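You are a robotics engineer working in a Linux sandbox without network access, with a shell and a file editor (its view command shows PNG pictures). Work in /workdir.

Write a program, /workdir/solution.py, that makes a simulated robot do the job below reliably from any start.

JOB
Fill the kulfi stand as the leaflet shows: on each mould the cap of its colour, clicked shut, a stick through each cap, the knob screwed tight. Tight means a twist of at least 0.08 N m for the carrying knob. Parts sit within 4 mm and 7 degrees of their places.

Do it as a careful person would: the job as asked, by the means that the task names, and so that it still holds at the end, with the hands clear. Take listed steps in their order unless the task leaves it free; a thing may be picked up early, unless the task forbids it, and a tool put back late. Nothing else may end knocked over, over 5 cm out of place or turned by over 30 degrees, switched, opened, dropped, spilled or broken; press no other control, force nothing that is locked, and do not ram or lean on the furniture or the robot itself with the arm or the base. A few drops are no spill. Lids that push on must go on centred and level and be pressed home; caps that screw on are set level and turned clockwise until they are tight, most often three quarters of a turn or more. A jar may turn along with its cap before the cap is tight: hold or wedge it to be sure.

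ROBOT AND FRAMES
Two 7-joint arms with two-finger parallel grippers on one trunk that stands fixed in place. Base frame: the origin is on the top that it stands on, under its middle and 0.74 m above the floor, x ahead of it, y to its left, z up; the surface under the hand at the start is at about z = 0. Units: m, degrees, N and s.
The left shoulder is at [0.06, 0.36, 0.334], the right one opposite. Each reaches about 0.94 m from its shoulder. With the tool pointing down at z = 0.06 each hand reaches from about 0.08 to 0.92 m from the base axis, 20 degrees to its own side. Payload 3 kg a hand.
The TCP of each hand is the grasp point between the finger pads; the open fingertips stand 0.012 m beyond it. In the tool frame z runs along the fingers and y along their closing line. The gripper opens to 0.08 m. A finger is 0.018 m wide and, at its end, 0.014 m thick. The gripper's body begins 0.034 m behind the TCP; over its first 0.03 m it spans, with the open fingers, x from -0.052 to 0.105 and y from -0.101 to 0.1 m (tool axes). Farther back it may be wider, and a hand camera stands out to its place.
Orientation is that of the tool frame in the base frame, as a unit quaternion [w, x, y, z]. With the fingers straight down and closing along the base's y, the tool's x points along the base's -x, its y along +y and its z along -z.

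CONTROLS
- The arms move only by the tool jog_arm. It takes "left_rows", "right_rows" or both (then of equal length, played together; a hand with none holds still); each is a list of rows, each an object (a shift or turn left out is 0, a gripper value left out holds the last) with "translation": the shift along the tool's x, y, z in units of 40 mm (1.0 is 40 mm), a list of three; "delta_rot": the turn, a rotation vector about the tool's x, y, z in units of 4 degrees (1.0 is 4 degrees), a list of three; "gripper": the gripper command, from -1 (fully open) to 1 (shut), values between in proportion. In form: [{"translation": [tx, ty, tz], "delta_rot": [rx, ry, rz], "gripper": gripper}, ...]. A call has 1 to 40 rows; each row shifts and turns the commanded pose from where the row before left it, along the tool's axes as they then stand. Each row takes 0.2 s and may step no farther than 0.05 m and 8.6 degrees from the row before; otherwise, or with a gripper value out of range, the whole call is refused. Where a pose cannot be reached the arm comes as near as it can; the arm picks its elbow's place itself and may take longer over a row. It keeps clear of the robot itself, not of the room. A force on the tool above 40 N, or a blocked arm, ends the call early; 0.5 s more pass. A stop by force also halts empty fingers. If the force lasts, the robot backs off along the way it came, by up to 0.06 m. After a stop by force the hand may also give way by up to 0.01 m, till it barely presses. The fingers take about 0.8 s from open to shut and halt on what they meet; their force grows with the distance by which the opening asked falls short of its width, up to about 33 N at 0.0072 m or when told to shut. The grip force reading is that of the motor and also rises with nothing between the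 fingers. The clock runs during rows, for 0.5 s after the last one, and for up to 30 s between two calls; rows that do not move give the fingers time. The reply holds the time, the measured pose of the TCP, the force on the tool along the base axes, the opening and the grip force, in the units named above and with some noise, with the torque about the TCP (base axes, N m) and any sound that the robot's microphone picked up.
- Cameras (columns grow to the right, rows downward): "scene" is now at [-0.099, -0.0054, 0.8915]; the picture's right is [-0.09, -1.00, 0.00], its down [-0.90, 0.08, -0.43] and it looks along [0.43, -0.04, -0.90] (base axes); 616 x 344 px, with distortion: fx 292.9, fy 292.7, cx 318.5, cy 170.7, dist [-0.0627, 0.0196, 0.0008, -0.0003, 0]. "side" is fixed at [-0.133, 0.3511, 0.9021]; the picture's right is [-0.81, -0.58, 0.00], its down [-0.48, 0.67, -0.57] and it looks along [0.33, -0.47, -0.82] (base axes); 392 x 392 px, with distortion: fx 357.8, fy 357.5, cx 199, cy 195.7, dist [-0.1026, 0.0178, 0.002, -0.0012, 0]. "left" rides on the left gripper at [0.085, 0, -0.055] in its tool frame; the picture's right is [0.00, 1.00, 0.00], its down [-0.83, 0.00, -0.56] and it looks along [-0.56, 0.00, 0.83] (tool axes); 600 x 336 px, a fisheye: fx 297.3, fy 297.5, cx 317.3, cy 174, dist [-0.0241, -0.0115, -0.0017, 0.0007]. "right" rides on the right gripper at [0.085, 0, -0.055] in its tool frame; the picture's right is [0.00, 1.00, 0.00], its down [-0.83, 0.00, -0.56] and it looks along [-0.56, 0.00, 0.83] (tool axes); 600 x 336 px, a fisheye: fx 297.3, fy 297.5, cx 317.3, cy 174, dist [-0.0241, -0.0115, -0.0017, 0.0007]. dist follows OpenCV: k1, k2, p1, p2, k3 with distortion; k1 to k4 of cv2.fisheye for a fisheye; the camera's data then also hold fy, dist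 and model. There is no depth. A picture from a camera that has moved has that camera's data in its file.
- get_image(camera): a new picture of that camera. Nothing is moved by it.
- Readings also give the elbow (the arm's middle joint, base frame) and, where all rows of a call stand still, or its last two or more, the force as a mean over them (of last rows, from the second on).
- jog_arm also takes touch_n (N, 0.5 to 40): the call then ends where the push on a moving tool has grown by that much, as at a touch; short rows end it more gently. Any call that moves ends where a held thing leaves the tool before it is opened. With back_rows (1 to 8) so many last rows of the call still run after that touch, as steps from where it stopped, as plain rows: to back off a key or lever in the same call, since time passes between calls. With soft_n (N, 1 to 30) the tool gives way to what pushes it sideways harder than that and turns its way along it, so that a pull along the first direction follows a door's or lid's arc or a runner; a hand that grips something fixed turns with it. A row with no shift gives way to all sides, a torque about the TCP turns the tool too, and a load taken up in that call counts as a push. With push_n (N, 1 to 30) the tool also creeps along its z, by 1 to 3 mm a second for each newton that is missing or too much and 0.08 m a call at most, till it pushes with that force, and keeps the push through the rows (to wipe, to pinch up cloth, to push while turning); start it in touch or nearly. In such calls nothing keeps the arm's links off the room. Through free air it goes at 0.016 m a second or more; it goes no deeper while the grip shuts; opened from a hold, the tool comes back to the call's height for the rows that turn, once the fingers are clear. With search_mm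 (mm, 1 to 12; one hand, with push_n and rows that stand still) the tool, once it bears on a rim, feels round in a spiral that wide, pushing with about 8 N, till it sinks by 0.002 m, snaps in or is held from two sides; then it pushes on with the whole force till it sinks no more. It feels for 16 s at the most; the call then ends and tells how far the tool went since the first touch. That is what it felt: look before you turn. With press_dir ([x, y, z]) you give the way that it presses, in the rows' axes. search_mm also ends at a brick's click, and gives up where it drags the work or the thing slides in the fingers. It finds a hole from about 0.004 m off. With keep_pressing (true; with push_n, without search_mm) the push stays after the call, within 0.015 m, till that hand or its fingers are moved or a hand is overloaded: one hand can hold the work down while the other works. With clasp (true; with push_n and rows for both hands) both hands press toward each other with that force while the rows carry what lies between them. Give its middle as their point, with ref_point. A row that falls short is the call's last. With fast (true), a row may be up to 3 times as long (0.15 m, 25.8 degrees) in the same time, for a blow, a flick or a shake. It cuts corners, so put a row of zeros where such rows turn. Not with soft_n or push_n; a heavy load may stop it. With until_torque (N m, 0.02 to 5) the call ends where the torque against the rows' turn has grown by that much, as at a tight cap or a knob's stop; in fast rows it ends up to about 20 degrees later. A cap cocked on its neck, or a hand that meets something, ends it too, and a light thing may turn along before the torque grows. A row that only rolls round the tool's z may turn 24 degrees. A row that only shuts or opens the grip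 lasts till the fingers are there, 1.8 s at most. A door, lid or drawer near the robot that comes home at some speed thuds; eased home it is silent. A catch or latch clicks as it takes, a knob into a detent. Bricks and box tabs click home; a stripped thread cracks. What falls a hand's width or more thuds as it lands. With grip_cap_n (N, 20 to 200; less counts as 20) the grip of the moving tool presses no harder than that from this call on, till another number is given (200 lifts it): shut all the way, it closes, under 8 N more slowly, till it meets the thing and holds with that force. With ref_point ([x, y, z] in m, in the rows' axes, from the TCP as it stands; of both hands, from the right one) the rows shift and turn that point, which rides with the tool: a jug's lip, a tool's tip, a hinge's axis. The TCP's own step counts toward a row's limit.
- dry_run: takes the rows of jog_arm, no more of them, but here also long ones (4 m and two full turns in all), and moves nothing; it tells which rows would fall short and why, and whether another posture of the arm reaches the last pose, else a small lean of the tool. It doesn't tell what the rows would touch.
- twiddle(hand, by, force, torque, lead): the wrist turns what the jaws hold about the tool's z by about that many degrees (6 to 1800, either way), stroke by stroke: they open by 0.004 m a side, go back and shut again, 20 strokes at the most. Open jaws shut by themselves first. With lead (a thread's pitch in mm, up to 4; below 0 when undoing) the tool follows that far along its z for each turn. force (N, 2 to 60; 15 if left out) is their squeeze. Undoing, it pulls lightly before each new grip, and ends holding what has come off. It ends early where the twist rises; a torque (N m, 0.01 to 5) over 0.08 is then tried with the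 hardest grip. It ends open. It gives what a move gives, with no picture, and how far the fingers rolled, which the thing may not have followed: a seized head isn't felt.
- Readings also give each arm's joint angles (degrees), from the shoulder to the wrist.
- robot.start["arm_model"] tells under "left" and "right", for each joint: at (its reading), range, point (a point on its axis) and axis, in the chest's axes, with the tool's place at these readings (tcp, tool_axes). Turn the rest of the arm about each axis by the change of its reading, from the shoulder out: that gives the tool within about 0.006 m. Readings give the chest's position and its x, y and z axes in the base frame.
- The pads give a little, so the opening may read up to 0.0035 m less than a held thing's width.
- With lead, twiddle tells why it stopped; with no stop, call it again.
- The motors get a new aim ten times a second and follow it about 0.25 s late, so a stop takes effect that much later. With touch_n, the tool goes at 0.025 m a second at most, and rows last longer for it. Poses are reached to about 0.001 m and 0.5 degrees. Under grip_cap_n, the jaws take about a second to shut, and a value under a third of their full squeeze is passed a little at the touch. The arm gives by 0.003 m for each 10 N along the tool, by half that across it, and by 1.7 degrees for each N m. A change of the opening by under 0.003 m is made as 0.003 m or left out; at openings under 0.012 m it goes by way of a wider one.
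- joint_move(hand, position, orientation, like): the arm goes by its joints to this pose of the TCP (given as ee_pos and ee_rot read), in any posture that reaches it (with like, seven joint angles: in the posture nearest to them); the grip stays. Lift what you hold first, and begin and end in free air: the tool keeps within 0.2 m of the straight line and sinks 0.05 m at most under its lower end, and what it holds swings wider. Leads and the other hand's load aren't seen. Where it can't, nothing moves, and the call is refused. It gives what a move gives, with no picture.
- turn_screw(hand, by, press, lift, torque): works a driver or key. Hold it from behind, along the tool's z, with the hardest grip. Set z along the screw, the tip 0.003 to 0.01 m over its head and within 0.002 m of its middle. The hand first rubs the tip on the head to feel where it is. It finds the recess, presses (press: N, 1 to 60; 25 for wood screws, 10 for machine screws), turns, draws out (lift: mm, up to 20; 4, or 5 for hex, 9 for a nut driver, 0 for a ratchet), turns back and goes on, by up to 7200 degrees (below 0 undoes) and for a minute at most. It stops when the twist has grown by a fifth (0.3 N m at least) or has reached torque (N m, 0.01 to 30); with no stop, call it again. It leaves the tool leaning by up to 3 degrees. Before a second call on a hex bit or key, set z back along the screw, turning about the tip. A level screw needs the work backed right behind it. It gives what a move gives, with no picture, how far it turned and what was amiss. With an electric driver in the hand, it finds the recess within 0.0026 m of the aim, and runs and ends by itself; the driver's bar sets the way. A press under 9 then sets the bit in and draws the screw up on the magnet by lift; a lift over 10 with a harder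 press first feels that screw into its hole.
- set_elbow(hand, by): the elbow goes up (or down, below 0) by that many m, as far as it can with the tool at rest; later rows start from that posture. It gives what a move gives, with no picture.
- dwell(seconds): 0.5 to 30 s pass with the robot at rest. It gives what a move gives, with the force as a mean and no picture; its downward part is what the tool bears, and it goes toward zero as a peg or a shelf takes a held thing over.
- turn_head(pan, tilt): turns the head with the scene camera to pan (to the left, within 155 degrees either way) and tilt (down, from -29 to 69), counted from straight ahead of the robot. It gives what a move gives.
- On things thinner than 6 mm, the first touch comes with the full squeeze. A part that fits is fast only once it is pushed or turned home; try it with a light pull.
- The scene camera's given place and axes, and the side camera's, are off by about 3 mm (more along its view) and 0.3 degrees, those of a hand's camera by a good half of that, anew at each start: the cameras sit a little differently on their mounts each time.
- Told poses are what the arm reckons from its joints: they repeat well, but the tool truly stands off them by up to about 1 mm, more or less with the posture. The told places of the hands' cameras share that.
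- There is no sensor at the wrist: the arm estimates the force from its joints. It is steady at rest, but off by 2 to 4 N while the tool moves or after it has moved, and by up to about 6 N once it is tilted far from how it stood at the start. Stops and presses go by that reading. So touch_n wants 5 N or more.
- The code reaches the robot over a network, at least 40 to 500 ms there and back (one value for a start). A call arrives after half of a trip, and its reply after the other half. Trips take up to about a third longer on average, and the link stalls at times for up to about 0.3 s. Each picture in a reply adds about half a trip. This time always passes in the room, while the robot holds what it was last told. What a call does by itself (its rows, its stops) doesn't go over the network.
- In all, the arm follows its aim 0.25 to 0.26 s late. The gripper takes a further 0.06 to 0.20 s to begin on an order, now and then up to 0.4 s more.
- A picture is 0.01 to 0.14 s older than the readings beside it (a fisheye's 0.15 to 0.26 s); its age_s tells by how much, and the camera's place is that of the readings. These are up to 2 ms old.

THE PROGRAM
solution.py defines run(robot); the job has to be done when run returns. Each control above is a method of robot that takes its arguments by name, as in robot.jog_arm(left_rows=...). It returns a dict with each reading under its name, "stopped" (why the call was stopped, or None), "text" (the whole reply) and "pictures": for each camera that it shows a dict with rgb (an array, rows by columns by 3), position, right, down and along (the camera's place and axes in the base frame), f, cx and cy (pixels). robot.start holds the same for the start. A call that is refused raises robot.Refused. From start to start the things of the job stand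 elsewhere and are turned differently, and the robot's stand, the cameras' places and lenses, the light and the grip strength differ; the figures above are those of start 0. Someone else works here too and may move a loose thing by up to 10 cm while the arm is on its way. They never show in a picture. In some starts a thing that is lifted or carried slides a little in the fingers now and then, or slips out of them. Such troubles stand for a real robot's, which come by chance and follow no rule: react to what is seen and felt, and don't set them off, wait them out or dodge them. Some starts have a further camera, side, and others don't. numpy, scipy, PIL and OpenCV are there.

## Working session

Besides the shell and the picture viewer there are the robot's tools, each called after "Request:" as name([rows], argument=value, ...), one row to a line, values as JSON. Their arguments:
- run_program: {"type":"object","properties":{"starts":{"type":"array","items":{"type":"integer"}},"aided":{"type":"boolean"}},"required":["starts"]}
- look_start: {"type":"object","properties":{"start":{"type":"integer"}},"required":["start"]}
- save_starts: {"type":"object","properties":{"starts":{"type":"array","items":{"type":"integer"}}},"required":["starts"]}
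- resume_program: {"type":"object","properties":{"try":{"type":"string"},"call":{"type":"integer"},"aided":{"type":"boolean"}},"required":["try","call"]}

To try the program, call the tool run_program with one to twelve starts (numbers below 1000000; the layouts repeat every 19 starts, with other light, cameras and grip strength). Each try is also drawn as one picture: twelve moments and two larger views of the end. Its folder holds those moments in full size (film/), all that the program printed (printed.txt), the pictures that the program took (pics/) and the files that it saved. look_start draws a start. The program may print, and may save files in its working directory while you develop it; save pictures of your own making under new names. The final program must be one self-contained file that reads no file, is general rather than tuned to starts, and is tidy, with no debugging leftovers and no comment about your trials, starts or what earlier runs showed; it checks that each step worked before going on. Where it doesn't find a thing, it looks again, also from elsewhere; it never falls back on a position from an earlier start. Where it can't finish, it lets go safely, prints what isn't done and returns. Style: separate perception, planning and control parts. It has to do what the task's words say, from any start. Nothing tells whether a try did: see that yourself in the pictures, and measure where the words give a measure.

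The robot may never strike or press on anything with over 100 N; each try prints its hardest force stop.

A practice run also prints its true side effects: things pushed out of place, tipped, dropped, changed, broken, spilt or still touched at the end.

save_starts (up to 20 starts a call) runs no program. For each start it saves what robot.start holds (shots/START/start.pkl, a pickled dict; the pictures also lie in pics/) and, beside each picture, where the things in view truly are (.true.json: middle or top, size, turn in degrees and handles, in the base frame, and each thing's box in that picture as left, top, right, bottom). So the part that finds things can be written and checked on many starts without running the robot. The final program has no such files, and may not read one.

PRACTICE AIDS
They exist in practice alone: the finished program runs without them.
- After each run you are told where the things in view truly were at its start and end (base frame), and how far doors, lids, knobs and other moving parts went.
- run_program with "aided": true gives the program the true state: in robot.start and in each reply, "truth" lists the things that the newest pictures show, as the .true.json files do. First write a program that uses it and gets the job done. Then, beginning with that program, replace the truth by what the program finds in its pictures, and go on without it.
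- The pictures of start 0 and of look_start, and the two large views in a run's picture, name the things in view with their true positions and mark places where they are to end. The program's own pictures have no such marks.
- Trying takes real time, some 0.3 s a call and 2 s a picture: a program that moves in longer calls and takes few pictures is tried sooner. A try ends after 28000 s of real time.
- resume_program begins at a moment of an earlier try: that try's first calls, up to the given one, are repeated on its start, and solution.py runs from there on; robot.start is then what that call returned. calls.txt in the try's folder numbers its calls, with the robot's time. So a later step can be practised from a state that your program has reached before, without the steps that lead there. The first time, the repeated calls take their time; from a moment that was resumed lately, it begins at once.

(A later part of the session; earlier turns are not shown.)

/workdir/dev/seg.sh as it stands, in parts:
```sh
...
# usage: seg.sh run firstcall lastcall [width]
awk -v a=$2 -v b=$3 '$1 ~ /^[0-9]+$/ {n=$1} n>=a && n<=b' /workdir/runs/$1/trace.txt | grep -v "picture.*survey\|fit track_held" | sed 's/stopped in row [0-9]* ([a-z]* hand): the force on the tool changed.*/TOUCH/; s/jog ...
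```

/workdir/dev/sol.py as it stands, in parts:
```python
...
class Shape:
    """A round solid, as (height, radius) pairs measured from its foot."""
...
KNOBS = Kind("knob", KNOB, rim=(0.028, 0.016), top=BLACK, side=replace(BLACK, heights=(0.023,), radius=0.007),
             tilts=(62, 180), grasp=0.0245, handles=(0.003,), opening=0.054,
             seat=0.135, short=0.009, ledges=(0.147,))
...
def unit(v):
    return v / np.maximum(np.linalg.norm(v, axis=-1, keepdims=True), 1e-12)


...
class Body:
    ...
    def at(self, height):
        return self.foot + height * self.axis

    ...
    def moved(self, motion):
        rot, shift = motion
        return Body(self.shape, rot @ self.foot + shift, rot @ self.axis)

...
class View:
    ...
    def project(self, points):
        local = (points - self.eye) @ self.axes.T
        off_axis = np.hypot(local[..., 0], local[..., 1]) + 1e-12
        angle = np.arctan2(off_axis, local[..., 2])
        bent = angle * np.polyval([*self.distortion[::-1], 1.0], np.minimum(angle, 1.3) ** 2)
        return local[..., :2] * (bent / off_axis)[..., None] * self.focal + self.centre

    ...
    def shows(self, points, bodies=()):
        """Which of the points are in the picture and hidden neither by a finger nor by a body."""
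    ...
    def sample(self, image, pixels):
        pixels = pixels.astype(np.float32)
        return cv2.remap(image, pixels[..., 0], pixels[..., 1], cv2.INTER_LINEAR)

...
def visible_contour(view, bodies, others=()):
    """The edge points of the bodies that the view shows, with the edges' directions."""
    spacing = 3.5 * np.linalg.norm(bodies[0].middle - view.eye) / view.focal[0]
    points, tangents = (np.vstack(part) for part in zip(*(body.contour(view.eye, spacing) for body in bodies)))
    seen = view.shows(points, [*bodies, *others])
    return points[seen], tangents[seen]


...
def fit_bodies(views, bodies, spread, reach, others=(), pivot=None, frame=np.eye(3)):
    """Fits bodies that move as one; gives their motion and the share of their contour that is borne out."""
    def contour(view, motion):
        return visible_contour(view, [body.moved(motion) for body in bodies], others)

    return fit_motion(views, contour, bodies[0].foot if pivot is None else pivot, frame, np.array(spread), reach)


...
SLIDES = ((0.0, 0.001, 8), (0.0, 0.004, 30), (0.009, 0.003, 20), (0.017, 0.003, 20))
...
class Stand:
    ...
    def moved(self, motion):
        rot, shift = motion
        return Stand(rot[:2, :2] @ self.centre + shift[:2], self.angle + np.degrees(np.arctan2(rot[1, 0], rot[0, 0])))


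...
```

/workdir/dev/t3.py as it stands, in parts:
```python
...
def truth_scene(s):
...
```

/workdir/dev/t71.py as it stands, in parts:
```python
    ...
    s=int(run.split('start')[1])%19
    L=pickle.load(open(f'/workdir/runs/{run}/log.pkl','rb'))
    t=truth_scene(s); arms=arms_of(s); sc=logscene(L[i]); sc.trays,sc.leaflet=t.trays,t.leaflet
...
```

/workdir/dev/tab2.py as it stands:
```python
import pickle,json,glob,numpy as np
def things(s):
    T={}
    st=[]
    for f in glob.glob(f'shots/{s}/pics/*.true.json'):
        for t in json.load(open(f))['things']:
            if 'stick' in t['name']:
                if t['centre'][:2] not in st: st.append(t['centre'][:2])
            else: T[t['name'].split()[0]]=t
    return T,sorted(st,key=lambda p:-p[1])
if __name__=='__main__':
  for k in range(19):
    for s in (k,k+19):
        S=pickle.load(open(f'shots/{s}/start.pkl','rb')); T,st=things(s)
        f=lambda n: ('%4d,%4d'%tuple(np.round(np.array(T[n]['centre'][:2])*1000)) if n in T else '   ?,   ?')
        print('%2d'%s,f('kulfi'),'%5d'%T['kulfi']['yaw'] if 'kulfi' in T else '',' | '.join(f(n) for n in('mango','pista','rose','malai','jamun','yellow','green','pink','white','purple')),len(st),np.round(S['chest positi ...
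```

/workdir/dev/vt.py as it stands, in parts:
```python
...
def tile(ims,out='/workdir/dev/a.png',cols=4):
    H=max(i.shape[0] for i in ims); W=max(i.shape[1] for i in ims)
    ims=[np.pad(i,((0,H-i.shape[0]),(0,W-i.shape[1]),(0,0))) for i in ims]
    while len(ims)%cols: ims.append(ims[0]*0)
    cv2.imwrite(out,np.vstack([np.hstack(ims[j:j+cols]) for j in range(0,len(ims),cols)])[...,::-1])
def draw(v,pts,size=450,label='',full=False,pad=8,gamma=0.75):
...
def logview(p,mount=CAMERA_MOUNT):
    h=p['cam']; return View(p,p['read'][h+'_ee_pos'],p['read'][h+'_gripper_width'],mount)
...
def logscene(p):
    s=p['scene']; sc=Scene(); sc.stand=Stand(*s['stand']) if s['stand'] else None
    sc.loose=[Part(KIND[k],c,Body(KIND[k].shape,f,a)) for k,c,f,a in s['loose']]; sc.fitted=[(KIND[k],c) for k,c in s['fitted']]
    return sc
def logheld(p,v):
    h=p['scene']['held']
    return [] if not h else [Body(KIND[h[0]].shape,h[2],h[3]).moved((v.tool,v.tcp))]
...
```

View /workdir/dev/a.png

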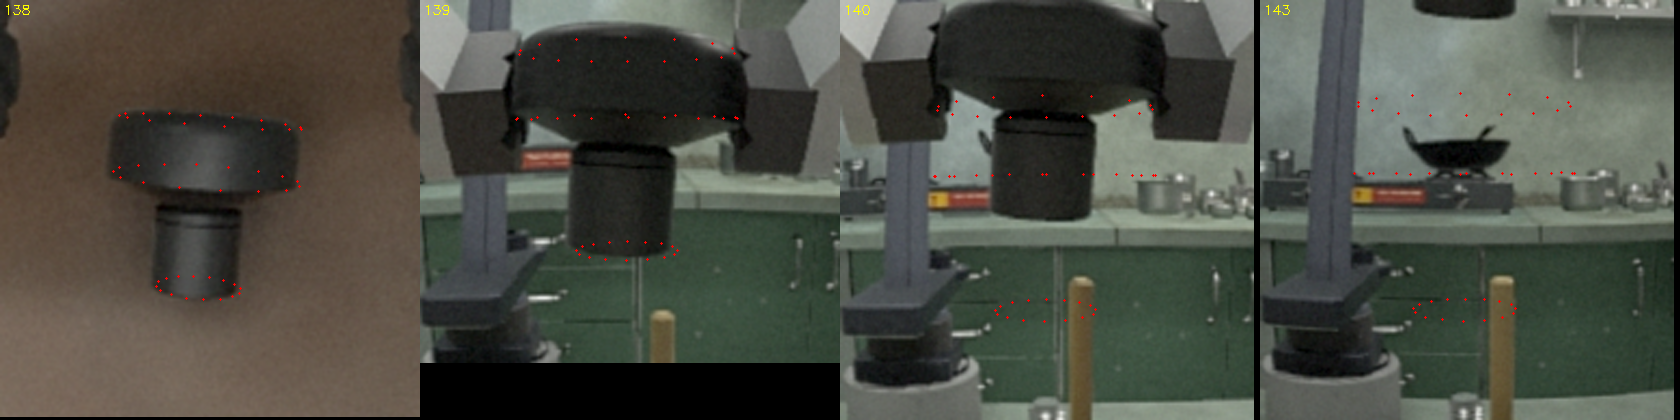

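```bash
cd /workdir && grep -n "^SLIDES\|^LEAST_\|^SURE" src/*.py; sed -n '/^class Body/,/^def upright/p' src/b_vision.py; sed -n '/^def fit_motion/,$p' src/b_vision.py; grep -H "SLID knob" runs/03[0-6]*/trace.txt | cut -c1-140
```

```text
src/c_scene.py:8:LEAST_SCORE = 0.27
src/c_scene.py:9:LEAST_SUPPORT = 0.19
src/c_scene.py:10:SURE_SUPPORT = 0.26
src/c_scene.py:11:LEAST_LIKENESS = 0.3
src/c_scene.py:12:LEAST_AT_HOME, SURELY_AT_HOME = 0.22, 0.29  # of the evidence for a part that was set on, and for one that was not
src/c_scene.py:13:LEAST_STANDING = 0.24  # of the support for a part that stands at a new place
src/c_scene.py:14:LEAST_FALLEN = 0.145  # of a fallen part's votes times its support
src/c_scene.py:16:SLIDES = ((0.0, 0.001, 8), (0.0, 0.004, 30), (0.009, 0.003, 20), (0.017, 0.003, 20))
class Body:
    """A shape at a place: its foot and the direction of its axis."""
    shape: Shape
    foot: np.ndarray
    axis: np.ndarray

    def at(self, height):
        return self.foot + height * self.axis

    @property
    def middle(self):
        return self.at(self.shape.height / 2)

    @property
    def tilt(self):
        return np.degrees(np.arccos(np.clip(self.axis[2], -1, 1)))

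    @property
    def bearing(self):
        """The direction in which it leans or lies; 0 where it stands on either end."""
        return np.degrees(np.arctan2(self.axis[1], self.axis[0])) * (FALLEN < self.tilt < UPSIDE_DOWN)

    def columns(self):
        """Upright columns (x, y, radius, top) that together cover it."""
        sin, radius = np.hypot(*self.axis[:2]), self.shape.radius
        ends = self.at(np.linspace(0, self.shape.height, 2 + int(self.shape.height * sin / 0.012))[:, None])
        return [(*(first + last)[:2] / 2, radius + np.linalg.norm((last - first)[:2]) / 2,
                 max(first[2], last[2]) + radius * sin) for first, last in zip(ends, ends[1:])]

    def ring(self, height, radius):
        """Points on a circle round the axis."""
        side = unit(np.cross(self.axis, np.eye(3)[np.abs(self.axis).argmin()]))
        return self.at(height) + radius * heading(np.arange(0, 360, 22.5)) @ [side, np.cross(self.axis, side)]

    def moved(self, motion):
        rot, shift = motion
        return Body(self.shape, rot @ self.foot + shift, rot @ self.axis)

    def contains(self, points, skin=0.0004):
        """Whether the points lie inside the solid by more than the skin."""
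        rel = points - self.foot
        height = rel @ self.axis
        radius = np.sqrt(np.maximum((rel ** 2).sum(-1) - height ** 2, 0.0))
        heights, radii = zip(*self.shape.outline)
        hollow = (height > self.shape.bore[0]) & (radius < self.shape.bore[1] + skin)
        return ((height > heights[0] + skin) & (height < heights[-1] - skin)
                & (radius < np.interp(height, heights, radii) - skin) & ~hollow)

    def contour(self, eye, spacing):
        """Points on the body's edges as seen from the eye, and the edges' directions there."""
        rel = eye - self.foot
        eye_height = rel @ self.axis
        sideways = rel - eye_height * self.axis
        front = unit(sideways + 1e-9)
        side = np.cross(self.axis, front)
        points, tangents = [], []
        for height, radius in self.shape.circles:
            count = int(np.clip(2 * np.pi * radius / spacing, 10, 120))
            angle = np.linspace(0, 2 * np.pi, count, endpoint=False)[:, None]
            points.append(self.at(height) + radius * (np.cos(angle) * front + np.sin(angle) * side))
            tangents.append(np.cos(angle) * side - np.sin(angle) * front)
        for i in self.shape.flanks:
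            (low, low_radius), (high, high_radius) = self.shape.outline[i:i + 2]
            slope = (high_radius - low_radius) / (high - low)
            cos = (low_radius + slope * (eye_height - low)) / max(np.linalg.norm(sideways), 1e-6)
            if abs(cos) >= 1:
                continue
            for sin in (-np.sqrt(1 - cos ** 2), np.sqrt(1 - cos ** 2)):
                out = cos * front + sin * side
                start, end = self.at(low) + low_radius * out, self.at(high) + high_radius * out
                seen_length = np.linalg.norm(np.cross(end - start, unit(eye - (start + end) / 2)))
                count = max(int(seen_length / spacing), 1)
                points.append(start + (end - start) * ((np.arange(count) + 0.5) / count)[:, None])
                tangents.append(np.tile(unit(end - start), (count, 1)))
        return np.vstack(points), np.vstack(tangents)


# ======================================================================================
# Perception: pictures, edges, and the fitting of bodies to them
# ======================================================================================

CAMERA_MOUNT = np.array([0.085, 0.0, -0.055])
CAMERA_AXES = np.array([[0.0, 1.0, 0.0], [-0.8269, 0.0, -0.5624], [-0.5624, 0.0, 0.8269]])
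# One finger's corners (x, y beyond the pad's face, z) and the straight edges of its pad, tool axes.
FINGER_CORNERS = np.array([[x, y, z] for x in (-0.0105, 0.0105) for y, z in
                           ((0.0, 0.012), (0.0145, 0.012), (0.0, -0.007), (0.034, -0.022), (0.012, -0.034),
                            (0.034, -0.034))])
PAD_EDGES = np.array([[(0.0088, 0.002, 0.01035), (0.0088, 0.00862, 0.01035)],
                      [(0.0088, 0.00962, 0.00885), (0.0088, 0.00962, -0.00419)],
                      [(0.0068, 0.00761, -0.00569), (-0.0068, 0.00761, -0.00569)],
                      [(-0.0088, 0.002, -0.00467), (-0.0088, 0.00762, -0.00467)]])
STILL = (np.eye(3), np.zeros(3))
TRIALS = np.random.default_rng(0).standard_normal((1200, 6))


class View:
    """A picture of a hand camera, with the place it was taken from."""

    def __init__(self, picture, tcp, opening, mount):
        self.rgb = np.asarray(picture["rgb"], np.float32)
        self.axes = np.array([picture["right"], picture["down"], picture["along"]], float)
        self.focal = np.array([picture["f"], picture["fy"]], float)
        self.centre = np.array([picture["cx"], picture["cy"]], float)
        self.distortion = np.array(picture["dist"], float)
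        self.tcp = np.array(tcp, float)
        self.tool = self.axes.T @ CAMERA_AXES
        self.eye = self.tcp + self.tool @ mount
        self.opening = opening
        smooth = cv2.GaussianBlur(self.rgb, (0, 0), 0.7)
        self.gradient = [cv2.Scharr(smooth, cv2.CV_32F, dx, 1 - dx) / 32 for dx in (1, 0)]
        grain = np.median(np.linalg.norm(self.gradient[0], axis=2))
        self.faint = 1.2 + 1.5 * grain
        self.free = self._free_pixels()

    @property
    def pixels(self):
        return np.indices(self.rgb.shape[1::-1]).T

    def _free_pixels(self):
        """Where the picture shows the room: inside the lens's circle and beside the fingers."""
        free = np.zeros(self.rgb.shape[:2], np.uint8)
        cv2.circle(free, tuple(int(c) for c in self.centre), int(self.focal[0]), 1, -1)
        free[:2], free[-2:], free[:, :2], free[:, -2:] = 0, 0, 0, 0
        for side in (-1, 1):
            corners = (FINGER_CORNERS + [0, self.opening / 2, 0]) * [1, side, 1]
            outline = self.project(self.tcp + corners @ self.tool.T)
            cv2.fillConvexPoly(free, cv2.convexHull(np.round(outline).astype(np.int32)), 0)
        return free.astype(bool)

    def project(self, points):
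        local = (points - self.eye) @ self.axes.T
        off_axis = np.hypot(local[..., 0], local[..., 1]) + 1e-12
        angle = np.arctan2(off_axis, local[..., 2])
        bent = angle * np.polyval([*self.distortion[::-1], 1.0], np.minimum(angle, 1.3) ** 2)
        return local[..., :2] * (bent / off_axis)[..., None] * self.focal + self.centre

    def rays(self, pixels):
        flat = (pixels - self.centre) / self.focal
        bent = np.linalg.norm(flat, axis=-1) + 1e-12
        angle = bent
        for _ in range(4):
            angle = bent / np.polyval([*self.distortion[::-1], 1.0], angle ** 2)
        return np.concatenate([flat * (np.sin(angle) / bent)[..., None], np.cos(angle)[..., None]], -1) @ self.axes

    def on_plane(self, pixels, height):
        rays = self.rays(pixels)
        return self.eye + rays * ((height - self.eye[2]) / np.minimum(rays[..., 2], -1e-3))[..., None]

    def shows(self, points, bodies=()):
        """Which of the points are in the picture and hidden neither by a finger nor by a body."""
        column, row = np.round(self.project(points)).astype(int).T
        seen = self.free[np.clip(row, 0, self.free.shape[0] - 1), np.clip(column, 0, self.free.shape[1] - 1)]
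        towards = unit(self.eye - points)
        for body in bodies:
            reach = np.hypot(body.shape.height / 2, body.shape.radius)
            middle = body.middle - points
            along = (middle * towards).sum(1)
            near = seen & (along > -reach) & (np.linalg.norm(np.cross(middle, towards), axis=1) < reach)
            if near.any():
                steps = np.maximum(along[near, None] + np.arange(-reach, reach, 0.0012), 0.0)
                seen[near] = ~body.contains(points[near, None] + steps[..., None] * towards[near, None]).any(1)
        return seen

    def sample(self, image, pixels):
        pixels = pixels.astype(np.float32)
        return cv2.remap(image, pixels[..., 0], pixels[..., 1], cv2.INTER_LINEAR)

    def tints(self, pixels):
        """The colours at the pixels against the fingers' grey: two log ratios of the channels, and the lightness."""
        fingers = np.array([[0.0088, side * (self.opening / 2 + 0.012), z]
                            for side in (-1, 1) for z in (-0.002, 0.002, 0.005, 0.008)])
        grey = np.median(self.sample(self.rgb, self.project(self.tcp + fingers @ self.tool.T)[None])[0], 0)
        red, green, blue = np.moveaxis(np.log((self.sample(self.rgb, pixels) + 5) / (grey + 5)), -1, 0)
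        return np.stack([red - green, (red + green) / 2 - blue, (red + green + blue) / 3], -1)

    def edges_across(self, pixels, normals, reach, keep=6):
        """The offsets (px) along each normal at which an edge crosses it, and how clear each is (0 to 1)."""
        offsets = np.arange(-reach - 1, reach + 1.01, 0.5)
        along = normals[:, ::-1] * [1, -1]
        line = pixels[:, None] + offsets[:, None] * normals[:, None]
        gx, gy = (sum(self.sample(g, line + k * along[:, None]) for k in (-1, 0, 1)) / 3 for g in self.gradient)
        across = np.linalg.norm(gx * normals[:, None, :1] + gy * normals[:, None, 1:], axis=2)
        lengthwise = np.linalg.norm(gx * along[:, None, :1] + gy * along[:, None, 1:], axis=2)
        smooth = across[:, :-2] + 2 * across[:, 1:-1] + across[:, 2:]
        before, here, after = smooth[:, :-2], smooth[:, 1:-1], smooth[:, 2:]
        strength = np.maximum(across - 1.5 * lengthwise, 0)[:, 2:-2] * ((here > before) & (here >= after))
        place = offsets[2:-2] + 0.25 * (before - after) / np.minimum(before - 2 * here + after, -1e-6)
        best = np.argsort(-strength, axis=1)[:, :keep]
        strength = np.take_along_axis(strength, best, 1)
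        return np.take_along_axis(place, best, 1), strength ** 2 / (strength ** 2 + self.faint ** 2)


def visible_contour(view, bodies, others=()):
    """The edge points of the bodies that the view shows, with the edges' directions."""
    spacing = 3.5 * np.linalg.norm(bodies[0].middle - view.eye) / view.focal[0]
    points, tangents = (np.vstack(part) for part in zip(*(body.contour(view.eye, spacing) for body in bodies)))
    seen = view.shows(points, [*bodies, *others])
    return points[seen], tangents[seen]


def edge_readings(view, points, tangents, reach):
    """For contour points: how many pixels each moves across its edge per metre, and the edges found beside it."""
    pixels = view.project(points)
    normals = unit(view.project(points + 1e-5 * tangents) - pixels)[:, ::-1] * [1, -1]
    pull = np.stack([((view.project(points + 1e-5 * axis) - pixels) * normals).sum(1) / 1e-5 for axis in np.eye(3)], 1)
    return points, pull, *view.edges_across(pixels, normals, reach)


def fit_motion(views, contour, pivot, frame, spread, reach):
    """The rigid motion that lays a contour onto the pictures' edges, and the share of it that they bear out.

    contour(view, motion) gives points and directions. spread tells how far the motion is expected to go: three
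    shifts along the frame's axes (m) and three turns about them through the pivot (degrees). The search
    begins reach pixels wide and narrows down.
    """
    scale = np.r_[spread[:3], np.radians(spread[3:])]
    state, motion, support = np.zeros(6), STILL, 0.0
    widths = [w for w in (3.0, 1.6, 0.9) if w <= reach / 3.5] + [0.6, 0.6]
    for width in widths:
        contours = [(view, *contour(view, motion)) for view in views]
        readings = [edge_readings(*each, reach) for each in contours if len(each[1]) >= 12]
        if not readings:
            return motion, 0.0
        points, pull, offsets, clarity = (np.vstack(part) for part in zip(*readings))
        lever = points - (motion[0] @ pivot + motion[1])
        jacobian = np.hstack([pull @ frame, np.cross(lever, pull) @ frame]) * scale
        weight = 60.0 / len(points)
        step = np.zeros(6)
        if width > 0.6:
            stiffness = jacobian.T @ jacobian / len(points) / (0.4 * reach) ** 2 + np.eye(6) / 1.5 ** 2
            trials = np.vstack([step, TRIALS @ np.linalg.cholesky(np.linalg.inv(stiffness)).T * (scale > 0)])
            miss = ((trials @ jacobian.T)[..., None] - offsets).astype(np.float32) / width
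            score = (clarity * np.maximum(1 - miss ** 2 / 6, 0) ** 3).max(2).sum(1)
            step = trials[np.argmax(weight * score - 0.5 * ((state + trials) ** 2).sum(1))]
        for _ in range(4):
            miss = offsets - (jacobian @ step)[:, None]
            match = clarity * np.exp(-0.5 * (miss / width) ** 2)
            miss = np.take_along_axis(miss, match.argmax(1)[:, None], 1)[:, 0]
            trust = match.max(1) * weight / width ** 2
            step = step + np.linalg.solve(jacobian.T @ (jacobian * trust[:, None]) + np.eye(6),
                                          jacobian.T @ (trust * miss) - state - step)
        state = state + step
        rot = Rotation.from_rotvec(frame @ (state * scale)[3:]).as_matrix()
        motion = rot, pivot + frame @ (state * scale)[:3] - rot @ pivot
        support, reach = match.max(1).mean(), max(2.5 * width, 2.0)
    return motion, support


def fit_bodies(views, bodies, spread, reach, others=(), pivot=None, frame=np.eye(3)):
    """Fits bodies that move as one; gives their motion and the share of their contour that is borne out."""
    def contour(view, motion):
        return visible_contour(view, [body.moved(motion) for body in bodies], others)

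    return fit_motion(views, contour, bodies[0].foot if pivot is None else pivot, frame, np.array(spread), reach)


def find_mount(view):
    """Where the camera truly sits in the tool's axes, from where the finger pads show; and the fit's support."""
    share = np.linspace(0, 1, 10)[:, None, None]
    pad = (PAD_EDGES[:, 0] + share * (PAD_EDGES[:, 1] - PAD_EDGES[:, 0])).reshape(-1, 3) + [0, view.opening / 2, 0]
    along = np.tile(unit(PAD_EDGES[:, 1] - PAD_EDGES[:, 0]), (10, 1))
    points = view.tcp + np.vstack([pad, pad * [1, -1, 1]]) @ view.tool.T
    tangents = np.vstack([along, along * [1, -1, 1]]) @ view.tool.T
    (_, shift), support = fit_motion([view], lambda _, motion: (points + motion[1], tangents), view.tcp, view.tool,
                                     np.array([0.002, 0.002, 0.002, 0, 0, 0]), 20)
    return (view.eye - shift - view.tcp) @ view.tool, support
def fit_motion(views, contour, pivot, frame, spread, reach):
    """The rigid motion that lays a contour onto the pictures' edges, and the share of it that they bear out.

    contour(view, motion) gives points and directions. spread tells how far the motion is expected to go: three
    shifts along the frame's axes (m) and three turns about them through the pivot (degrees). The search
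    begins reach pixels wide and narrows down.
    """
    scale = np.r_[spread[:3], np.radians(spread[3:])]
    state, motion, support = np.zeros(6), STILL, 0.0
    widths = [w for w in (3.0, 1.6, 0.9) if w <= reach / 3.5] + [0.6, 0.6]
    for width in widths:
        contours = [(view, *contour(view, motion)) for view in views]
        readings = [edge_readings(*each, reach) for each in contours if len(each[1]) >= 12]
        if not readings:
            return motion, 0.0
        points, pull, offsets, clarity = (np.vstack(part) for part in zip(*readings))
        lever = points - (motion[0] @ pivot + motion[1])
        jacobian = np.hstack([pull @ frame, np.cross(lever, pull) @ frame]) * scale
        weight = 60.0 / len(points)
        step = np.zeros(6)
        if width > 0.6:
            stiffness = jacobian.T @ jacobian / len(points) / (0.4 * reach) ** 2 + np.eye(6) / 1.5 ** 2
            trials = np.vstack([step, TRIALS @ np.linalg.cholesky(np.linalg.inv(stiffness)).T * (scale > 0)])
            miss = ((trials @ jacobian.T)[..., None] - offsets).astype(np.float32) / width
            score = (clarity * np.maximum(1 - miss ** 2 / 6, 0) ** 3).max(2).sum(1)
            step = trials[np.argmax(weight * score - 0.5 * ((state + trials) ** 2).sum(1))]
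        for _ in range(4):
            miss = offsets - (jacobian @ step)[:, None]
            match = clarity * np.exp(-0.5 * (miss / width) ** 2)
            miss = np.take_along_axis(miss, match.argmax(1)[:, None], 1)[:, 0]
            trust = match.max(1) * weight / width ** 2
            step = step + np.linalg.solve(jacobian.T @ (jacobian * trust[:, None]) + np.eye(6),
                                          jacobian.T @ (trust * miss) - state - step)
        state = state + step
        rot = Rotation.from_rotvec(frame @ (state * scale)[3:]).as_matrix()
        motion = rot, pivot + frame @ (state * scale)[:3] - rot @ pivot
        support, reach = match.max(1).mean(), max(2.5 * width, 2.0)
    return motion, support


def fit_bodies(views, bodies, spread, reach, others=(), pivot=None, frame=np.eye(3)):
    """Fits bodies that move as one; gives their motion and the share of their contour that is borne out."""
    def contour(view, motion):
        return visible_contour(view, [body.moved(motion) for body in bodies], others)

    return fit_motion(views, contour, bodies[0].foot if pivot is None else pivot, frame, np.array(spread), reach)


def find_mount(view):
    """Where the camera truly sits in the tool's axes, from where the finger pads show; and the fit's support."""
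    share = np.linspace(0, 1, 10)[:, None, None]
    pad = (PAD_EDGES[:, 0] + share * (PAD_EDGES[:, 1] - PAD_EDGES[:, 0])).reshape(-1, 3) + [0, view.opening / 2, 0]
    along = np.tile(unit(PAD_EDGES[:, 1] - PAD_EDGES[:, 0]), (10, 1))
    points = view.tcp + np.vstack([pad, pad * [1, -1, 1]]) @ view.tool.T
    tangents = np.vstack([along, along * [1, -1, 1]]) @ view.tool.T
    (_, shift), support = fit_motion([view], lambda _, motion: (points + motion[1], tangents), view.tcp, view.tool,
                                     np.array([0.002, 0.002, 0.002, 0, 0, 0]), 20)
    return (view.eye - shift - view.tcp) @ view.tool, support
runs/033_start11/trace.txt:      held SLID knob by [-0.9 -0.6  1.4] turn 4.1 foot in tool [-1.4 -0.6 25.6]
runs/033_start4/trace.txt:      held SLID knob by [-1.3 -0.1  2.1] turn 7.2 foot in tool [18.3 -0.1 18.6]
runs/034_start53/trace.txt:      held SLID knob by [-1.1 -0.1  1.4] turn 3.9 foot in tool [ 9.2 -0.1 26.6]
runs/035_start69/trace.txt:      held SLID knob by [-1.  -0.4  1.3] turn 5.1 foot in tool [-1.2 -0.4 26. ]
runs/036_start101/trace.txt:      held SLID knob by [ 3.   0.1 -1. ] turn 0.7 foot in tool [-14.9   0.1  16.8]
runs/036_start102/trace.txt:      held SLID knob by [11.   0.5  8.7] turn 7.2 foot in tool [26.7  0.5 29.1]
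runs/036_start102/trace.txt:      held SLID knob by [13.1  0.6 12.4] turn 4.8 foot in tool [41.3  1.  40. ]
runs/036_start102/trace.txt:      held SLID knob by [1.1 0.1 0.9] turn 6.9 foot in tool [44.2  1.  38.7]
runs/036_start102/trace.txt:      held SLID knob by [8.8 0.1 5.8] turn 6.0 foot in tool [54.4  1.2 42.3]
runs/036_start102/trace.txt:      held SLID knob by [9.  0.2 5.4] turn 6.4 foot in tool [64.6  1.4 45.1]
runs/036_start102/trace.txt:      held SLID knob by [-1.5 -0.7 11.4] turn 2.9 foot in tool [62.6  0.7 57.7]
runs/036_start103/trace.txt:      held SLID knob by [ 2.2 -0.5 -0.7] turn 6.9 foot in tool [-16.7  -0.5  16.9]
runs/036_start105/trace.txt:      held SLID knob by [ 2.5 -0.5 -0.1] turn 3.7 foot in tool [-15.4  -0.5  18.8]
```

```bash
cd /workdir && export OMP_NUM_THREADS=1 OPENBLAS_NUM_THREADS=1; cat > dev/t72.py <<'E'
from vt import *
NEW=Shape(outline=((0.0,0.0075),(0.0155,0.0075),(0.0156,0.006),(0.0205,0.0164),(0.0295,0.0164),(0.0325,0.011)),
          circles=((0.0,0.0075),(0.0205,0.0164),(0.0295,0.0164),(0.0325,0.011)),flanks=(0,2,3,4))
ims=[]
for run,i in (('036_start102',139),('036_start102',138)):
    p=pickle.load(open(f'runs/{run}/log.pkl','rb'))[i]; v=logview(p,p['mount']); b=logheld(p,v)
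    if not b: b=[q.body for q in logscene(p).loose if q.kind is KNOBS]
    b=replace(b[0],shape=NEW)
    m,s=fit_bodies([v],[b],[0.002,0.0005,0.002,0.3,3,0],12,pivot=v.tcp,frame=v.tool); b=b.moved(m); print(s,m[1])
    side=unit(np.cross(b.axis,v.eye-b.middle))
    ruler=np.array([b.at(h)+r*side for h in np.arange(0,0.036,0.005) for r in np.arange(-0.015,0.0151,0.005)])
    ims.append(draw(v,[visible_contour(v,[b])[0],ruler],size=800,label=str(i),pad=12,gamma=0.5))
tile(ims,cols=2)
E
python3 dev/t72.py
```

```text
0.33045906249156326 [ 0.002  -0.0024  0.0009]
0.4825442670282222 [-0.      0.0014  0.0179]
```

View /workdir/dev/a.png

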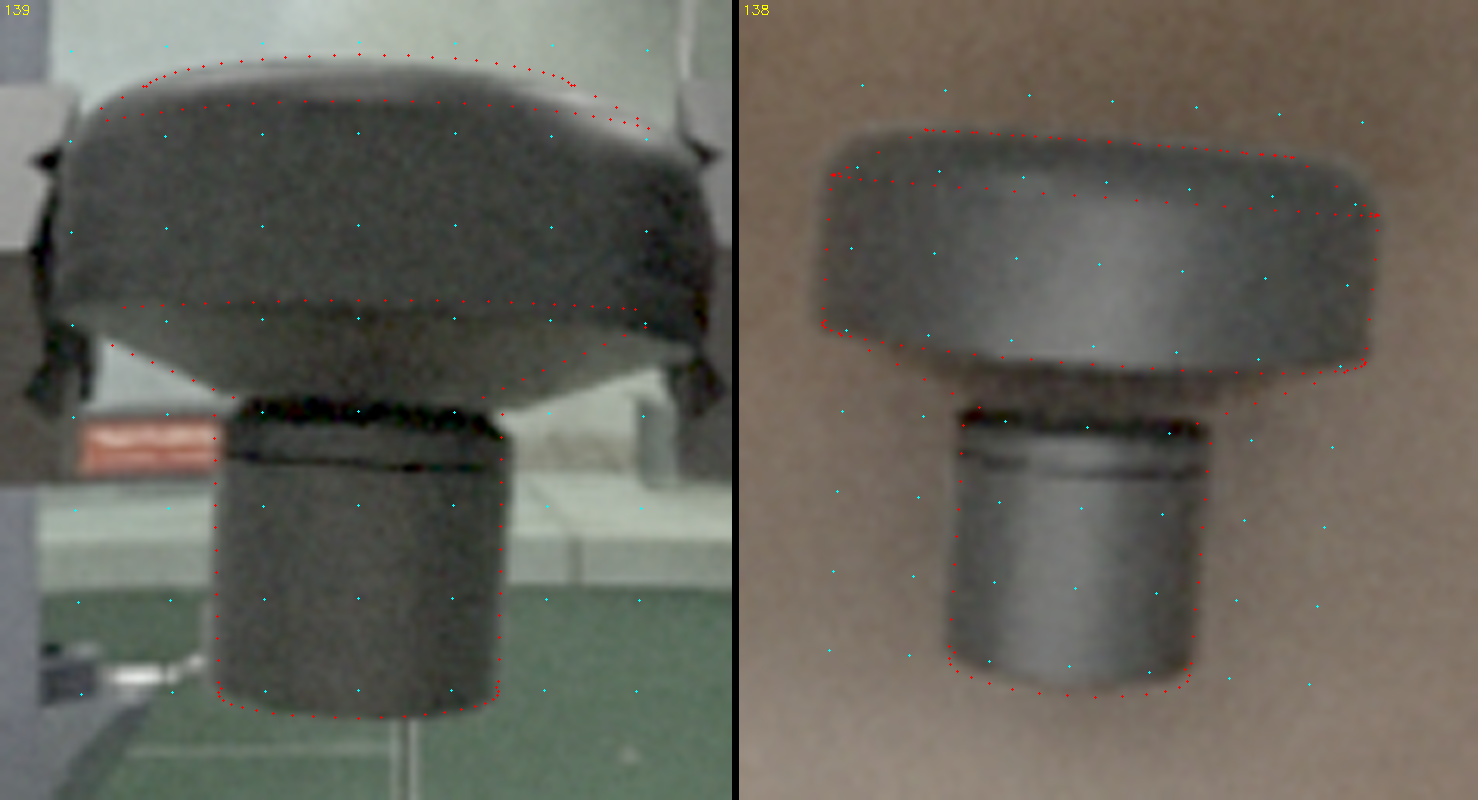

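```bash
cd /workdir && export OMP_NUM_THREADS=1 OPENBLAS_NUM_THREADS=1; cat > dev/t73.py <<'E'
from vt import *
NEW=Shape(outline=((0.0,0.0076),(0.0155,0.0076),(0.0203,0.0164),(0.030,0.0164),(0.0315,0.013)),
          circles=((0.0,0.0076),(0.0203,0.0165),(0.0305,0.016)),flanks=(0,1,2))
def th(view,body,skew):
    fits=[]; y=view.tool[:,1]; frame=np.c_[np.cross(body.axis,y),y,-body.axis]
    for drop,slide,reach in SLIDES:
        lower=replace(body,foot=body.at(-drop))
        m,s=fit_bodies([view],[lower],[slide,0.0004,slide,0.2+skew*abs(body.axis@view.tool[:,0]),1200*slide,0],reach,pivot=view.tcp,frame=frame)
        fits.append((s,np.linalg.norm(lower.moved(m).foot-body.foot)*1000))
    return ' '.join('%.2f/%-2.0f'%f for f in fits)
for f in sorted(glob.glob('runs/03[3-6]*/log.pkl')):
    L=pickle.load(open(f,'rb')); last=-9
    for i,p in enumerate(L):
        if p['tag'].startswith('black-knob look_at_held'):
            first=i!=last+1; last=i
            if not first: continue
            v=logview(p,p['mount']); b=logheld(p,v)[0]; tip=np.degrees(np.arcsin(b.axis@v.tool[:,0]))
            if abs(tip)<5 and hash(f)%4: continue
            print(f[5:17],i,'%+3.0f'%tip,th(v,b,0),'|',th(v,b,4),'|',th(v,replace(b,shape=NEW),4),flush=True)
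E
python3 dev/t73.py
```

```text
033_start4/l 109 -46 0.34/1  0.45/1  0.22/7  0.07/19 | 0.33/1  0.46/1  0.24/6  0.13/19 | 0.35/1  0.47/0  0.20/7  0.12/19
033_start6/l 108 -14 0.63/1  0.64/1  0.25/11 0.25/11 | 0.65/1  0.65/1  0.25/11 0.26/11 | 0.64/1  0.64/1  0.24/11 0.26/11
033_start8/l 106 +14 0.58/1  0.58/1  0.58/1  0.17/17 | 0.57/1  0.58/1  0.58/1  0.18/16 | 0.57/1  0.57/1  0.57/1  0.19/17
034_start52/ 88 +14 0.61/1  0.61/1  0.61/1  0.14/16 | 0.61/1  0.62/1  0.61/1  0.20/12 | 0.61/1  0.61/1  0.61/1  0.19/12
034_start53/ 66 -26 0.42/0  0.56/3  0.19/11 0.18/16 | 0.42/0  0.47/1  0.19/11 0.18/16 | 0.53/3  0.53/3  0.18/11 0.15/17
034_start55/ 63 -14 0.68/2  0.68/2  0.21/10 0.22/11 | 0.68/2  0.68/2  0.22/10 0.21/11 | 0.66/1  0.66/2  0.22/10 0.22/11
034_start56/ 74 +14 0.60/1  0.60/1  0.60/1  0.20/9  | 0.60/1  0.60/1  0.60/1  0.22/9  | 0.61/1  0.61/1  0.61/1  0.21/12
034_start57/ 63 +14 0.61/1  0.61/1  0.61/1  0.20/12 | 0.61/1  0.61/1  0.61/1  0.23/12 | 0.60/0  0.60/1  0.60/1  0.23/13
034_start6/l 85 -14 0.66/2  0.66/2  0.24/9  0.13/13 | 0.66/2  0.66/2  0.24/9  0.17/11 | 0.66/1  0.66/2  0.26/10 0.17/11
034_start8/l 80 -26 0.57/2  0.57/2  0.22/11 0.12/17 | 0.59/2  0.60/2  0.22/11 0.13/16 | 0.57/2  0.57/2  0.20/11 0.13/16
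035_start59/ 74 +14 0.53/1  0.54/1  0.53/1  0.18/10 | 0.56/1  0.56/1  0.56/1  0.18/17 | 0.56/1  0.55/1  0.56/1  0.15/13
035_start60/ 61 -26 0.55/1  0.50/1  0.20/11 0.11/20 | 0.55/1  0.50/1  0.21/11 0.17/22 | 0.51/1  0.49/2  0.16/11 0.18/21
035_start61/ 69  +0 0.59/1  0.59/1  0.21/9  0.15/19 | 0.59/1  0.59/1  0.21/9  0.15/19 | 0.60/1  0.60/1  0.20/9  0.16/17
035_start62/ 85  +0 0.50/2  0.50/2  0.50/2  0.16/13 | 0.50/2  0.50/2  0.50/2  0.16/13 | 0.49/2  0.49/2  0.49/2  0.17/13
035_start65/ 72 +14 0.57/3  0.57/3  0.25/7  0.26/8  | 0.56/3  0.57/3  0.25/8  0.18/15 | 0.57/2  0.57/2  0.24/6  0.20/12
036_start100 95 +47 0.97/2  0.97/2  0.62/5  0.64/11 | 0.96/2  0.98/2  0.61/6  0.67/11 | 0.96/2  0.98/2  0.61/6  0.67/11
036_start101 99 +49 0.96/3  0.76/3  0.67/12 0.67/12 | 0.96/3  0.76/3  0.69/12 0.69/12 | 0.96/3  0.75/3  0.69/12 0.69/12
036_start102 139 -35 0.27/2  0.34/3  0.16/13 0.24/19 | 0.41/2  0.37/5  0.31/10 0.24/19 | 0.46/2  0.46/2  0.28/10 0.22/18
036_start103 112 +26 0.71/3  0.71/3  0.71/3  0.71/3  | 0.71/3  0.71/3  0.71/3  0.37/7  | 0.08/0  0.17/6  0.11/10 0.12/16
036_start103 187 +43 0.82/3  0.88/3  0.61/6  0.62/13 | 0.85/3  0.88/3  0.56/6  0.64/21 | 0.87/3  0.88/3  0.56/6  0.64/21
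036_start104 69 -26 0.54/0  0.56/0  0.23/11 0.16/17 | 0.54/0  0.56/0  0.23/11 0.19/16 | 0.53/0  0.54/0  0.22/12 0.20/16
036_start105 144 +43 0.85/2  0.88/2  0.64/5  0.61/11 | 0.85/2  0.89/2  0.62/5  0.62/11 | 0.85/2  0.89/2  0.64/5  0.63/11
036_start105 162 +14 0.55/1  0.49/2  0.49/2  0.22/12 | 0.55/1  0.50/2  0.50/2  0.22/14 | 0.55/1  0.51/2  0.51/2  0.21/15
036_start106 102 +48 0.96/1  0.96/1  0.56/5  0.65/12 | 0.94/1  0.95/1  0.56/5  0.65/12 | 0.94/1  0.95/1  0.56/5  0.65/12
```

```bash
cd /workdir && f(){ sed -n "$2,$3p" runs/036_start$1/trace.txt | grep -v "picture.*survey\| joi \|fit track_held\|fit locate\|track_stand" | sed 's/stopped in row [0-9]* ([a-z]* hand): the force on the tool changed.*/TOUCH/; s/jog t_rows=/j/; s/  */ /g; s/stops so far[^]]*//; s/ q\[[^]]*\]//' | cut -c1-210; }; f 100 672 690; echo; f 105 925 1030; echo;  sed -n 1051,1181p runs/036_start103/trace.txt | grep -c TOUCH
```

```text
482 t814.1 l j3 [0.4222 0.0201 0.3103] [-0.1 0.1] F[ 0.5 0. -1. ] w0.0536 
484 t821.6 l j5 [ 0.3204 -0.3551 0.2194] [118.6 13.9] F[ 1.2 1.3 -2. ] w0.0536 
485 t822.3 l j1 [ 0.3206 -0.355 0.2198] [118.6 14. ] F[ 1.2 1.3 -2.1] w0.0536 
486 t823.1 l j1 [ 0.3205 -0.355 0.2198] [118.6 14. ] F[ 1.3 1.3 -2.1] w0.0536 
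 picture 84 black-knob sight<grasp
 fit track_part n1 r20 support 0.63 foot [ 0.3307 -0.372 0.0065] moved [ 1.4 -0.8 -1.7] turn [-0.6 0. 1.2]
489 t831.2 l j6 ouch_n=7.0 [ 0.3206 -0.3535 0.0607] [120.1 13.9] F[ 0.6 0.3 -0.2] w0.0536 
 picture 85 black-knob sight<grasp
 fit track_part n1 r10 support 0.35 foot [ 0.3304 -0.3741 0.0119] moved [-1.6 1.3 5.4] turn [ 0.7 8.2 -1.1]
492 t834.5 l j2 ouch_n=7.0 [ 0.3202 -0.3535 0.0228] [118.4 14.1] F[ 1.4 1.8 -0.6] w0.0536 
493 t836.2 l j1 [ 0.3202 -0.3535 0.0228] [118.4 14.1] F[ 1.4 1.9 -0.6] w0.0322 
494 t838.1 l j7 [ 0.3204 -0.3527 0.2096] [118.4 14. ] F[ 0.3 0.8 -0.5] w0.0322 
!! there is no way to carry the knob
!! there is no way to carry the knob
495 t846.7 l j7 ouch_n=7.0 [ 0.3195 -0.3523 0.0229] [118.4 14.1] F[ 0. 1.4 -0.6] w0.0322 ["TOUCH
496 t847.6 l j1 [ 0.3208 -0.3524 0.0226] [118.4 14.1] F[ 0.4 0.9 -0.9] w0.0543 
497 t849.6 l j7 [ 0.3203 -0.3527 0.2194] [118.5 13.8] F[ 0.1 0.1 -1.7] w0.0543 
498 t851.2 l j5 [ 0.3558 -0.2591 0.3096] [118.5 14. ] F[ 0.4 1. -0.7] w0.0543 

 fit track_part n1 r20 support 0.66 foot [ 0.3144 -0.2037 0.0112] moved [0.1 0.9 0.5] turn [ 0.1 -2.1 -0.1]
732 t1303.3 l j4 ouch_n=7.0 [ 0.322 -0.2244 0.065 ] [106.4 -14.2] F[1.2 0.1 0.9] w0.0542 
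 picture 143 black-knob sight<grasp
 fit track_part n1 r10 support 0.54 foot [ 0.3159 -0.204 0.0086] moved [ 0.8 1.3 -2.6] turn [ 1.5 -4.3 -2.8]
735 t1306.9 l j2 ouch_n=7.0 [ 0.3215 -0.2242 0.0241] [102.3 -14.3] F[0.9 1.1 0.4] w0.0542 
736 t1308.6 l j1 [ 0.3219 -0.2242 0.024 ] [102.3 -14.1] F[ 1.1 1.1 -0.8] w0.0322 
737 t1310.5 l j7 [ 0.3218 -0.2242 0.2098] [102.3 -14.1] F[-0.2 -0.9 -0.9] w0.0322 
738 t1316.8 l j28 [0.3391 0.1075 0.2098] [-71.9 43.2] F[ 0.8 -1.7 -0.5] w0.0322 
 picture 144 black-knob look_at_held<look_at_held
 held SLID knob by [ 2.5 -0.5 -0.1] turn 3.7 foot in tool [-15.4 -0.5 18.8]
741 t1320.0 l j1 ouch_n=7.0 [0.34 0.1061 0.1852] [-72. 46.6] F[ 2.1 -1.5 0.3] w0.0322 
 picture 145 black-knob look_at_held<look_at_held
 held knob by [-0. -0. 0.] turn 0.0 foot in tool [-15.6 -0.5 18.6]
744 t1322.3 l j1 [0.3399 0.1052 0.1854] [-72. 47.4] F[ 2. -1. -0.1] w0.0322 
745 t1323.2 l j1 ouch_n=7.0 [0.3401 0.1054 0.1789] [-72. 47.3] F[ 0.9 -0.9 0.5] w0.0322 
746 t1325.0 l j8 ouch_n=7.0 [0.3402 0.1051 0.1744] [-72. 47.3] F[ 0.4 -1.5 1.2] w0.0322 ["TOUCH
747 t1330.0 l j10 push_n=8 rch_mm=3 [0.3378 0.1064 0.1694] [-71.9 47.7] F[ 1.5 -0.5 0.2] w0.0318 ['the left tool went since the first touch: [-0.0023,0.0016,-0.005]','stopped in row 10 (left hand): it sank and 
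 picture 146 black-knob look_at_held<look_at_held
 held knob by [-0.2 -0. 0. ] turn 0.0 foot in tool [-15.9 -0.5 18.6]
750 t1332.1 l j1 [0.3376 0.1069 0.185 ] [-71.9 47.7] F[ 0. -1. -0.9] w0.0318 
 picture 147 black-knob look_at_held<look_at_held
 held knob by [-0.1 0. 0.1] turn 0.0 foot in tool [-16. -0.5 18.6]
753 t1334.5 l j1 [0.34 0.1066 0.1857] [-71.9 47.8] F[ 0.3 -1.3 -1.4] w0.0318 
 picture 148 black-knob look_at_held<look_at_held
 held knob by [-0. 0. 0.] turn 0.0 foot in tool [-16.1 -0.5 18.6]
756 t1336.9 l j1 [0.3398 0.1066 0.1857] [-71.9 47.8] F[ 0.3 -1.4 -1.4] w0.0318 
757 t1337.7 l j1 ouch_n=7.0 [0.3397 0.1068 0.1792] [-71.9 47.8] F[-0.3 -0.6 -1. ] w0.0318 
758 t1339.3 l j8 ouch_n=7.0 [0.3398 0.106 0.1743] [-71.9 47.8] F[ 0.3 -2.2 -0.9] w0.0318 ["TOUCH
759 t1346.4 l j10 push_n=8 rch_mm=3 [0.3384 0.106 0.1692] [-71.9 48.4] F[0.3 0.8 0.6] w0.0318 ['the left tool went since the first touch: [-0.0016,-0.0002,-0.005]','stopped in row 10 (left hand): it sank and be
 picture 149 black-knob look_at_held<look_at_held
 held knob by [-0.3 0. 0.2] turn 0.0 foot in tool [-16.5 -0.4 18.7]
762 t1348.5 l j1 [0.3378 0.1062 0.1853] [-71.9 48.5] F[ 0.4 0.6 -0.4] w0.0318 
 picture 150 black-knob look_at_held<look_at_held
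 held knob by [ 0. -0. -0.1] turn 0.0 foot in tool [-16.6 -0.4 18.5]
765 t1350.9 l j1 [0.3394 0.1067 0.1861] [-71.9 49. ] F[-0.8 0.5 -0.9] w0.0318 
 picture 151 black-knob look_at_held<look_at_held
 held knob by [-0.1 -0. 0. ] turn 0.0 foot in tool [-16.7 -0.4 18.4]
768 t1353.2 l j1 [0.3394 0.1066 0.1861] [-71.9 49. ] F[-0.7 0.4 -0.7] w0.0318 
769 t1354.0 l j1 ouch_n=7.0 [0.3395 0.1063 0.1797] [-71.9 49. ] F[-0.3 -0.8 -0.5] w0.0318 
770 t1355.7 l j8 ouch_n=7.0 [0.3395 0.106 0.1746] [-71.9 48.9] F[ 0.1 -0.6 0.7] w0.0318 ["TOUCH
771 t1360.4 l j10 push_n=8 rch_mm=3 [0.3381 0.105 0.1692] [-71.8 49.3] F[ 1.6 -0.4 0.5] w0.0322 ['the left tool went since the first touch: [-0.0015,-0.0008,-0.0051]','stopped in row 10 (left hand): it sank and
 picture 152 black-knob look_at_held<look_at_held
 held knob by [0.3 0. 0.3] turn 0.0 foot in tool [-16.5 -0.4 18.6]
774 t1362.5 l j1 [0.3377 0.1055 0.1856] [-71.9 49.3] F[ 1.7 -1.1 -1.7] w0.0322 
!! the knob did not go into its place
775 t1363.2 l j1 [0.3377 0.1061 0.2097] [-71.9 49.3] F[ 0.8 -1. -0.7] w0.0322 
776 t1365.6 l j7 [ 0.2856 -0.0912 0.2098] [-71.9 49.4] F[1.5 1.7 0. ] w0.0322 
 picture 153 black-knob look_at_held<look_at_held
 held knob by [-0. -0. -0.] turn 0.0 foot in tool [-16.5 -0.4 18.6]
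779 t1372.7 l j5 ouch_n=7.0 [ 0.286 -0.0913 0.0791] [-71.8 49.4] F[ 1.5 -0.2 0.9] w0.0322 
780 t1375.0 l j2 ouch_n=7.0 [ 0.2863 -0.0913 0.0363] [-71.9 49.3] F[ 0.1 -0.8 0.1] w0.0322 
781 t1376.6 l j8 ouch_n=7.0 [ 0.286 -0.0912 0.0319] [-71.9 49.3] F[ 0.2 -1.1 0.4] w0.0322 ["TOUCH
782 t1377.8 l j1 [ 0.286 -0.0912 0.0318] [-71.9 49.3] F[ 0.3 -1.1 -0.2] w0.0542 
783 t1379.8 l j7 [ 0.2868 -0.0907 0.2203] [-71.8 49.2] F[ 0.6 -0.6 -1.5] w0.0542 
784 t1381.2 l j3 [ 0.2873 -0.0901 0.3103] [-71.9 49.3] F[ 0.2 -0.7 -1.2] w0.0542 

0
```

```bash
cd /workdir && export OMP_NUM_THREADS=1 OPENBLAS_NUM_THREADS=1; ls dev/*.py | tr '\n' ' '; ls runs | head -20; python3 - <<'E'
import sys; sys.path.insert(0,'dev')
from t3 import *
# rectify the leaflet from the nearest hand pictures
L=pickle.load(open('runs/036_start104/log.pkl','rb')); lf=truth_scene(104%19).leaflet; print(lf)
u,w=np.meshgrid(np.linspace(0.23,-0.23,1100),np.linspace(0.30,0.0,720))
P=np.stack([lf[0]+w*0.48,lf[1]+u,w*0.877],-1); best=[]
for i,p in enumerate(L):
    v=logview(p,p['mount']); s=v.shows(P[::40,::40].reshape(-1,3)).mean(); best.append((s/np.linalg.norm(v.eye-P[360,550]),i))
ims=[]
for _,i in sorted(best)[::-1][:1]:
    v=logview(L[i],L[i]['mount']); ims.append(v.sample(v.rgb,v.project(P)).clip(0,255).astype(np.uint8)); print(i)
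tile(ims,cols=1)
E
```

```text
dev/c1.py dev/c2.py dev/cam.py dev/cfg.py dev/dims.py dev/dims2.py dev/dims3.py dev/e1.py dev/e10.py dev/e11.py dev/e12.py dev/e13.py dev/e2.py dev/e3.py dev/e4.py dev/e5.py dev/e6.py dev/e7.py dev/e8.py dev/e9.py dev/ed.py dev/fall.py dev/fing.py dev/fing2.py dev/harness.py dev/kin.py dev/logsheet.py dev/mont.py dev/mont2.py dev/pic.py dev/sheet.py dev/sol.py dev/sum.py dev/t1.py dev/t10.py dev/t11.py dev/t12.py dev/t13.py dev/t14.py dev/t15.py dev/t16.py dev/t17.py dev/t18.py dev/t19.py dev/t2.py dev/t20.py dev/t21.py dev/t22.py dev/t23.py dev/t24.py dev/t25.py dev/t26.py dev/t27.py dev/t28.py dev/t29.py dev/t3.py dev/t30.py dev/t31.py dev/t32.py dev/t33.py dev/t34.py dev/t35.py dev/t36.py dev/t37.py dev/t38.py dev/t39.py dev/t4.py dev/t40.py dev/t41.py dev/t42.py dev/t43.py dev/t44.py dev/t45.py dev/t46.py dev/t47.py dev/t48.py dev/t49.py dev/t5.py dev/t50.py dev/t51.py dev/t52.py dev/t53.py dev/t54.py dev/t55.py dev/t56.py dev/t57.py dev/t58.py dev/t59.py dev/t6.py dev/t60.py dev/t61.py dev/t62.py dev/t63.py dev/t64.py dev/t65.py dev/t66.py dev/t67.py dev/t68.py dev/t69.py dev/t7.py dev/t70.py dev/t71.py dev/t72.py dev/t73.py dev/t8.py dev/t9.py dev/tab.py dev/tab2.py dev/vt.py dev/xlib.py 002_start7
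003_start0
004_start0
005_start0
006_start0
007_start0
008_start0
009_start0
011_start0
011_start1
011_start10
011_start13
011_start14
011_start18
011_start2
011_start3
011_start4
011_start5
011_start6
011_start7
[0.556 0.02 ]
79
```

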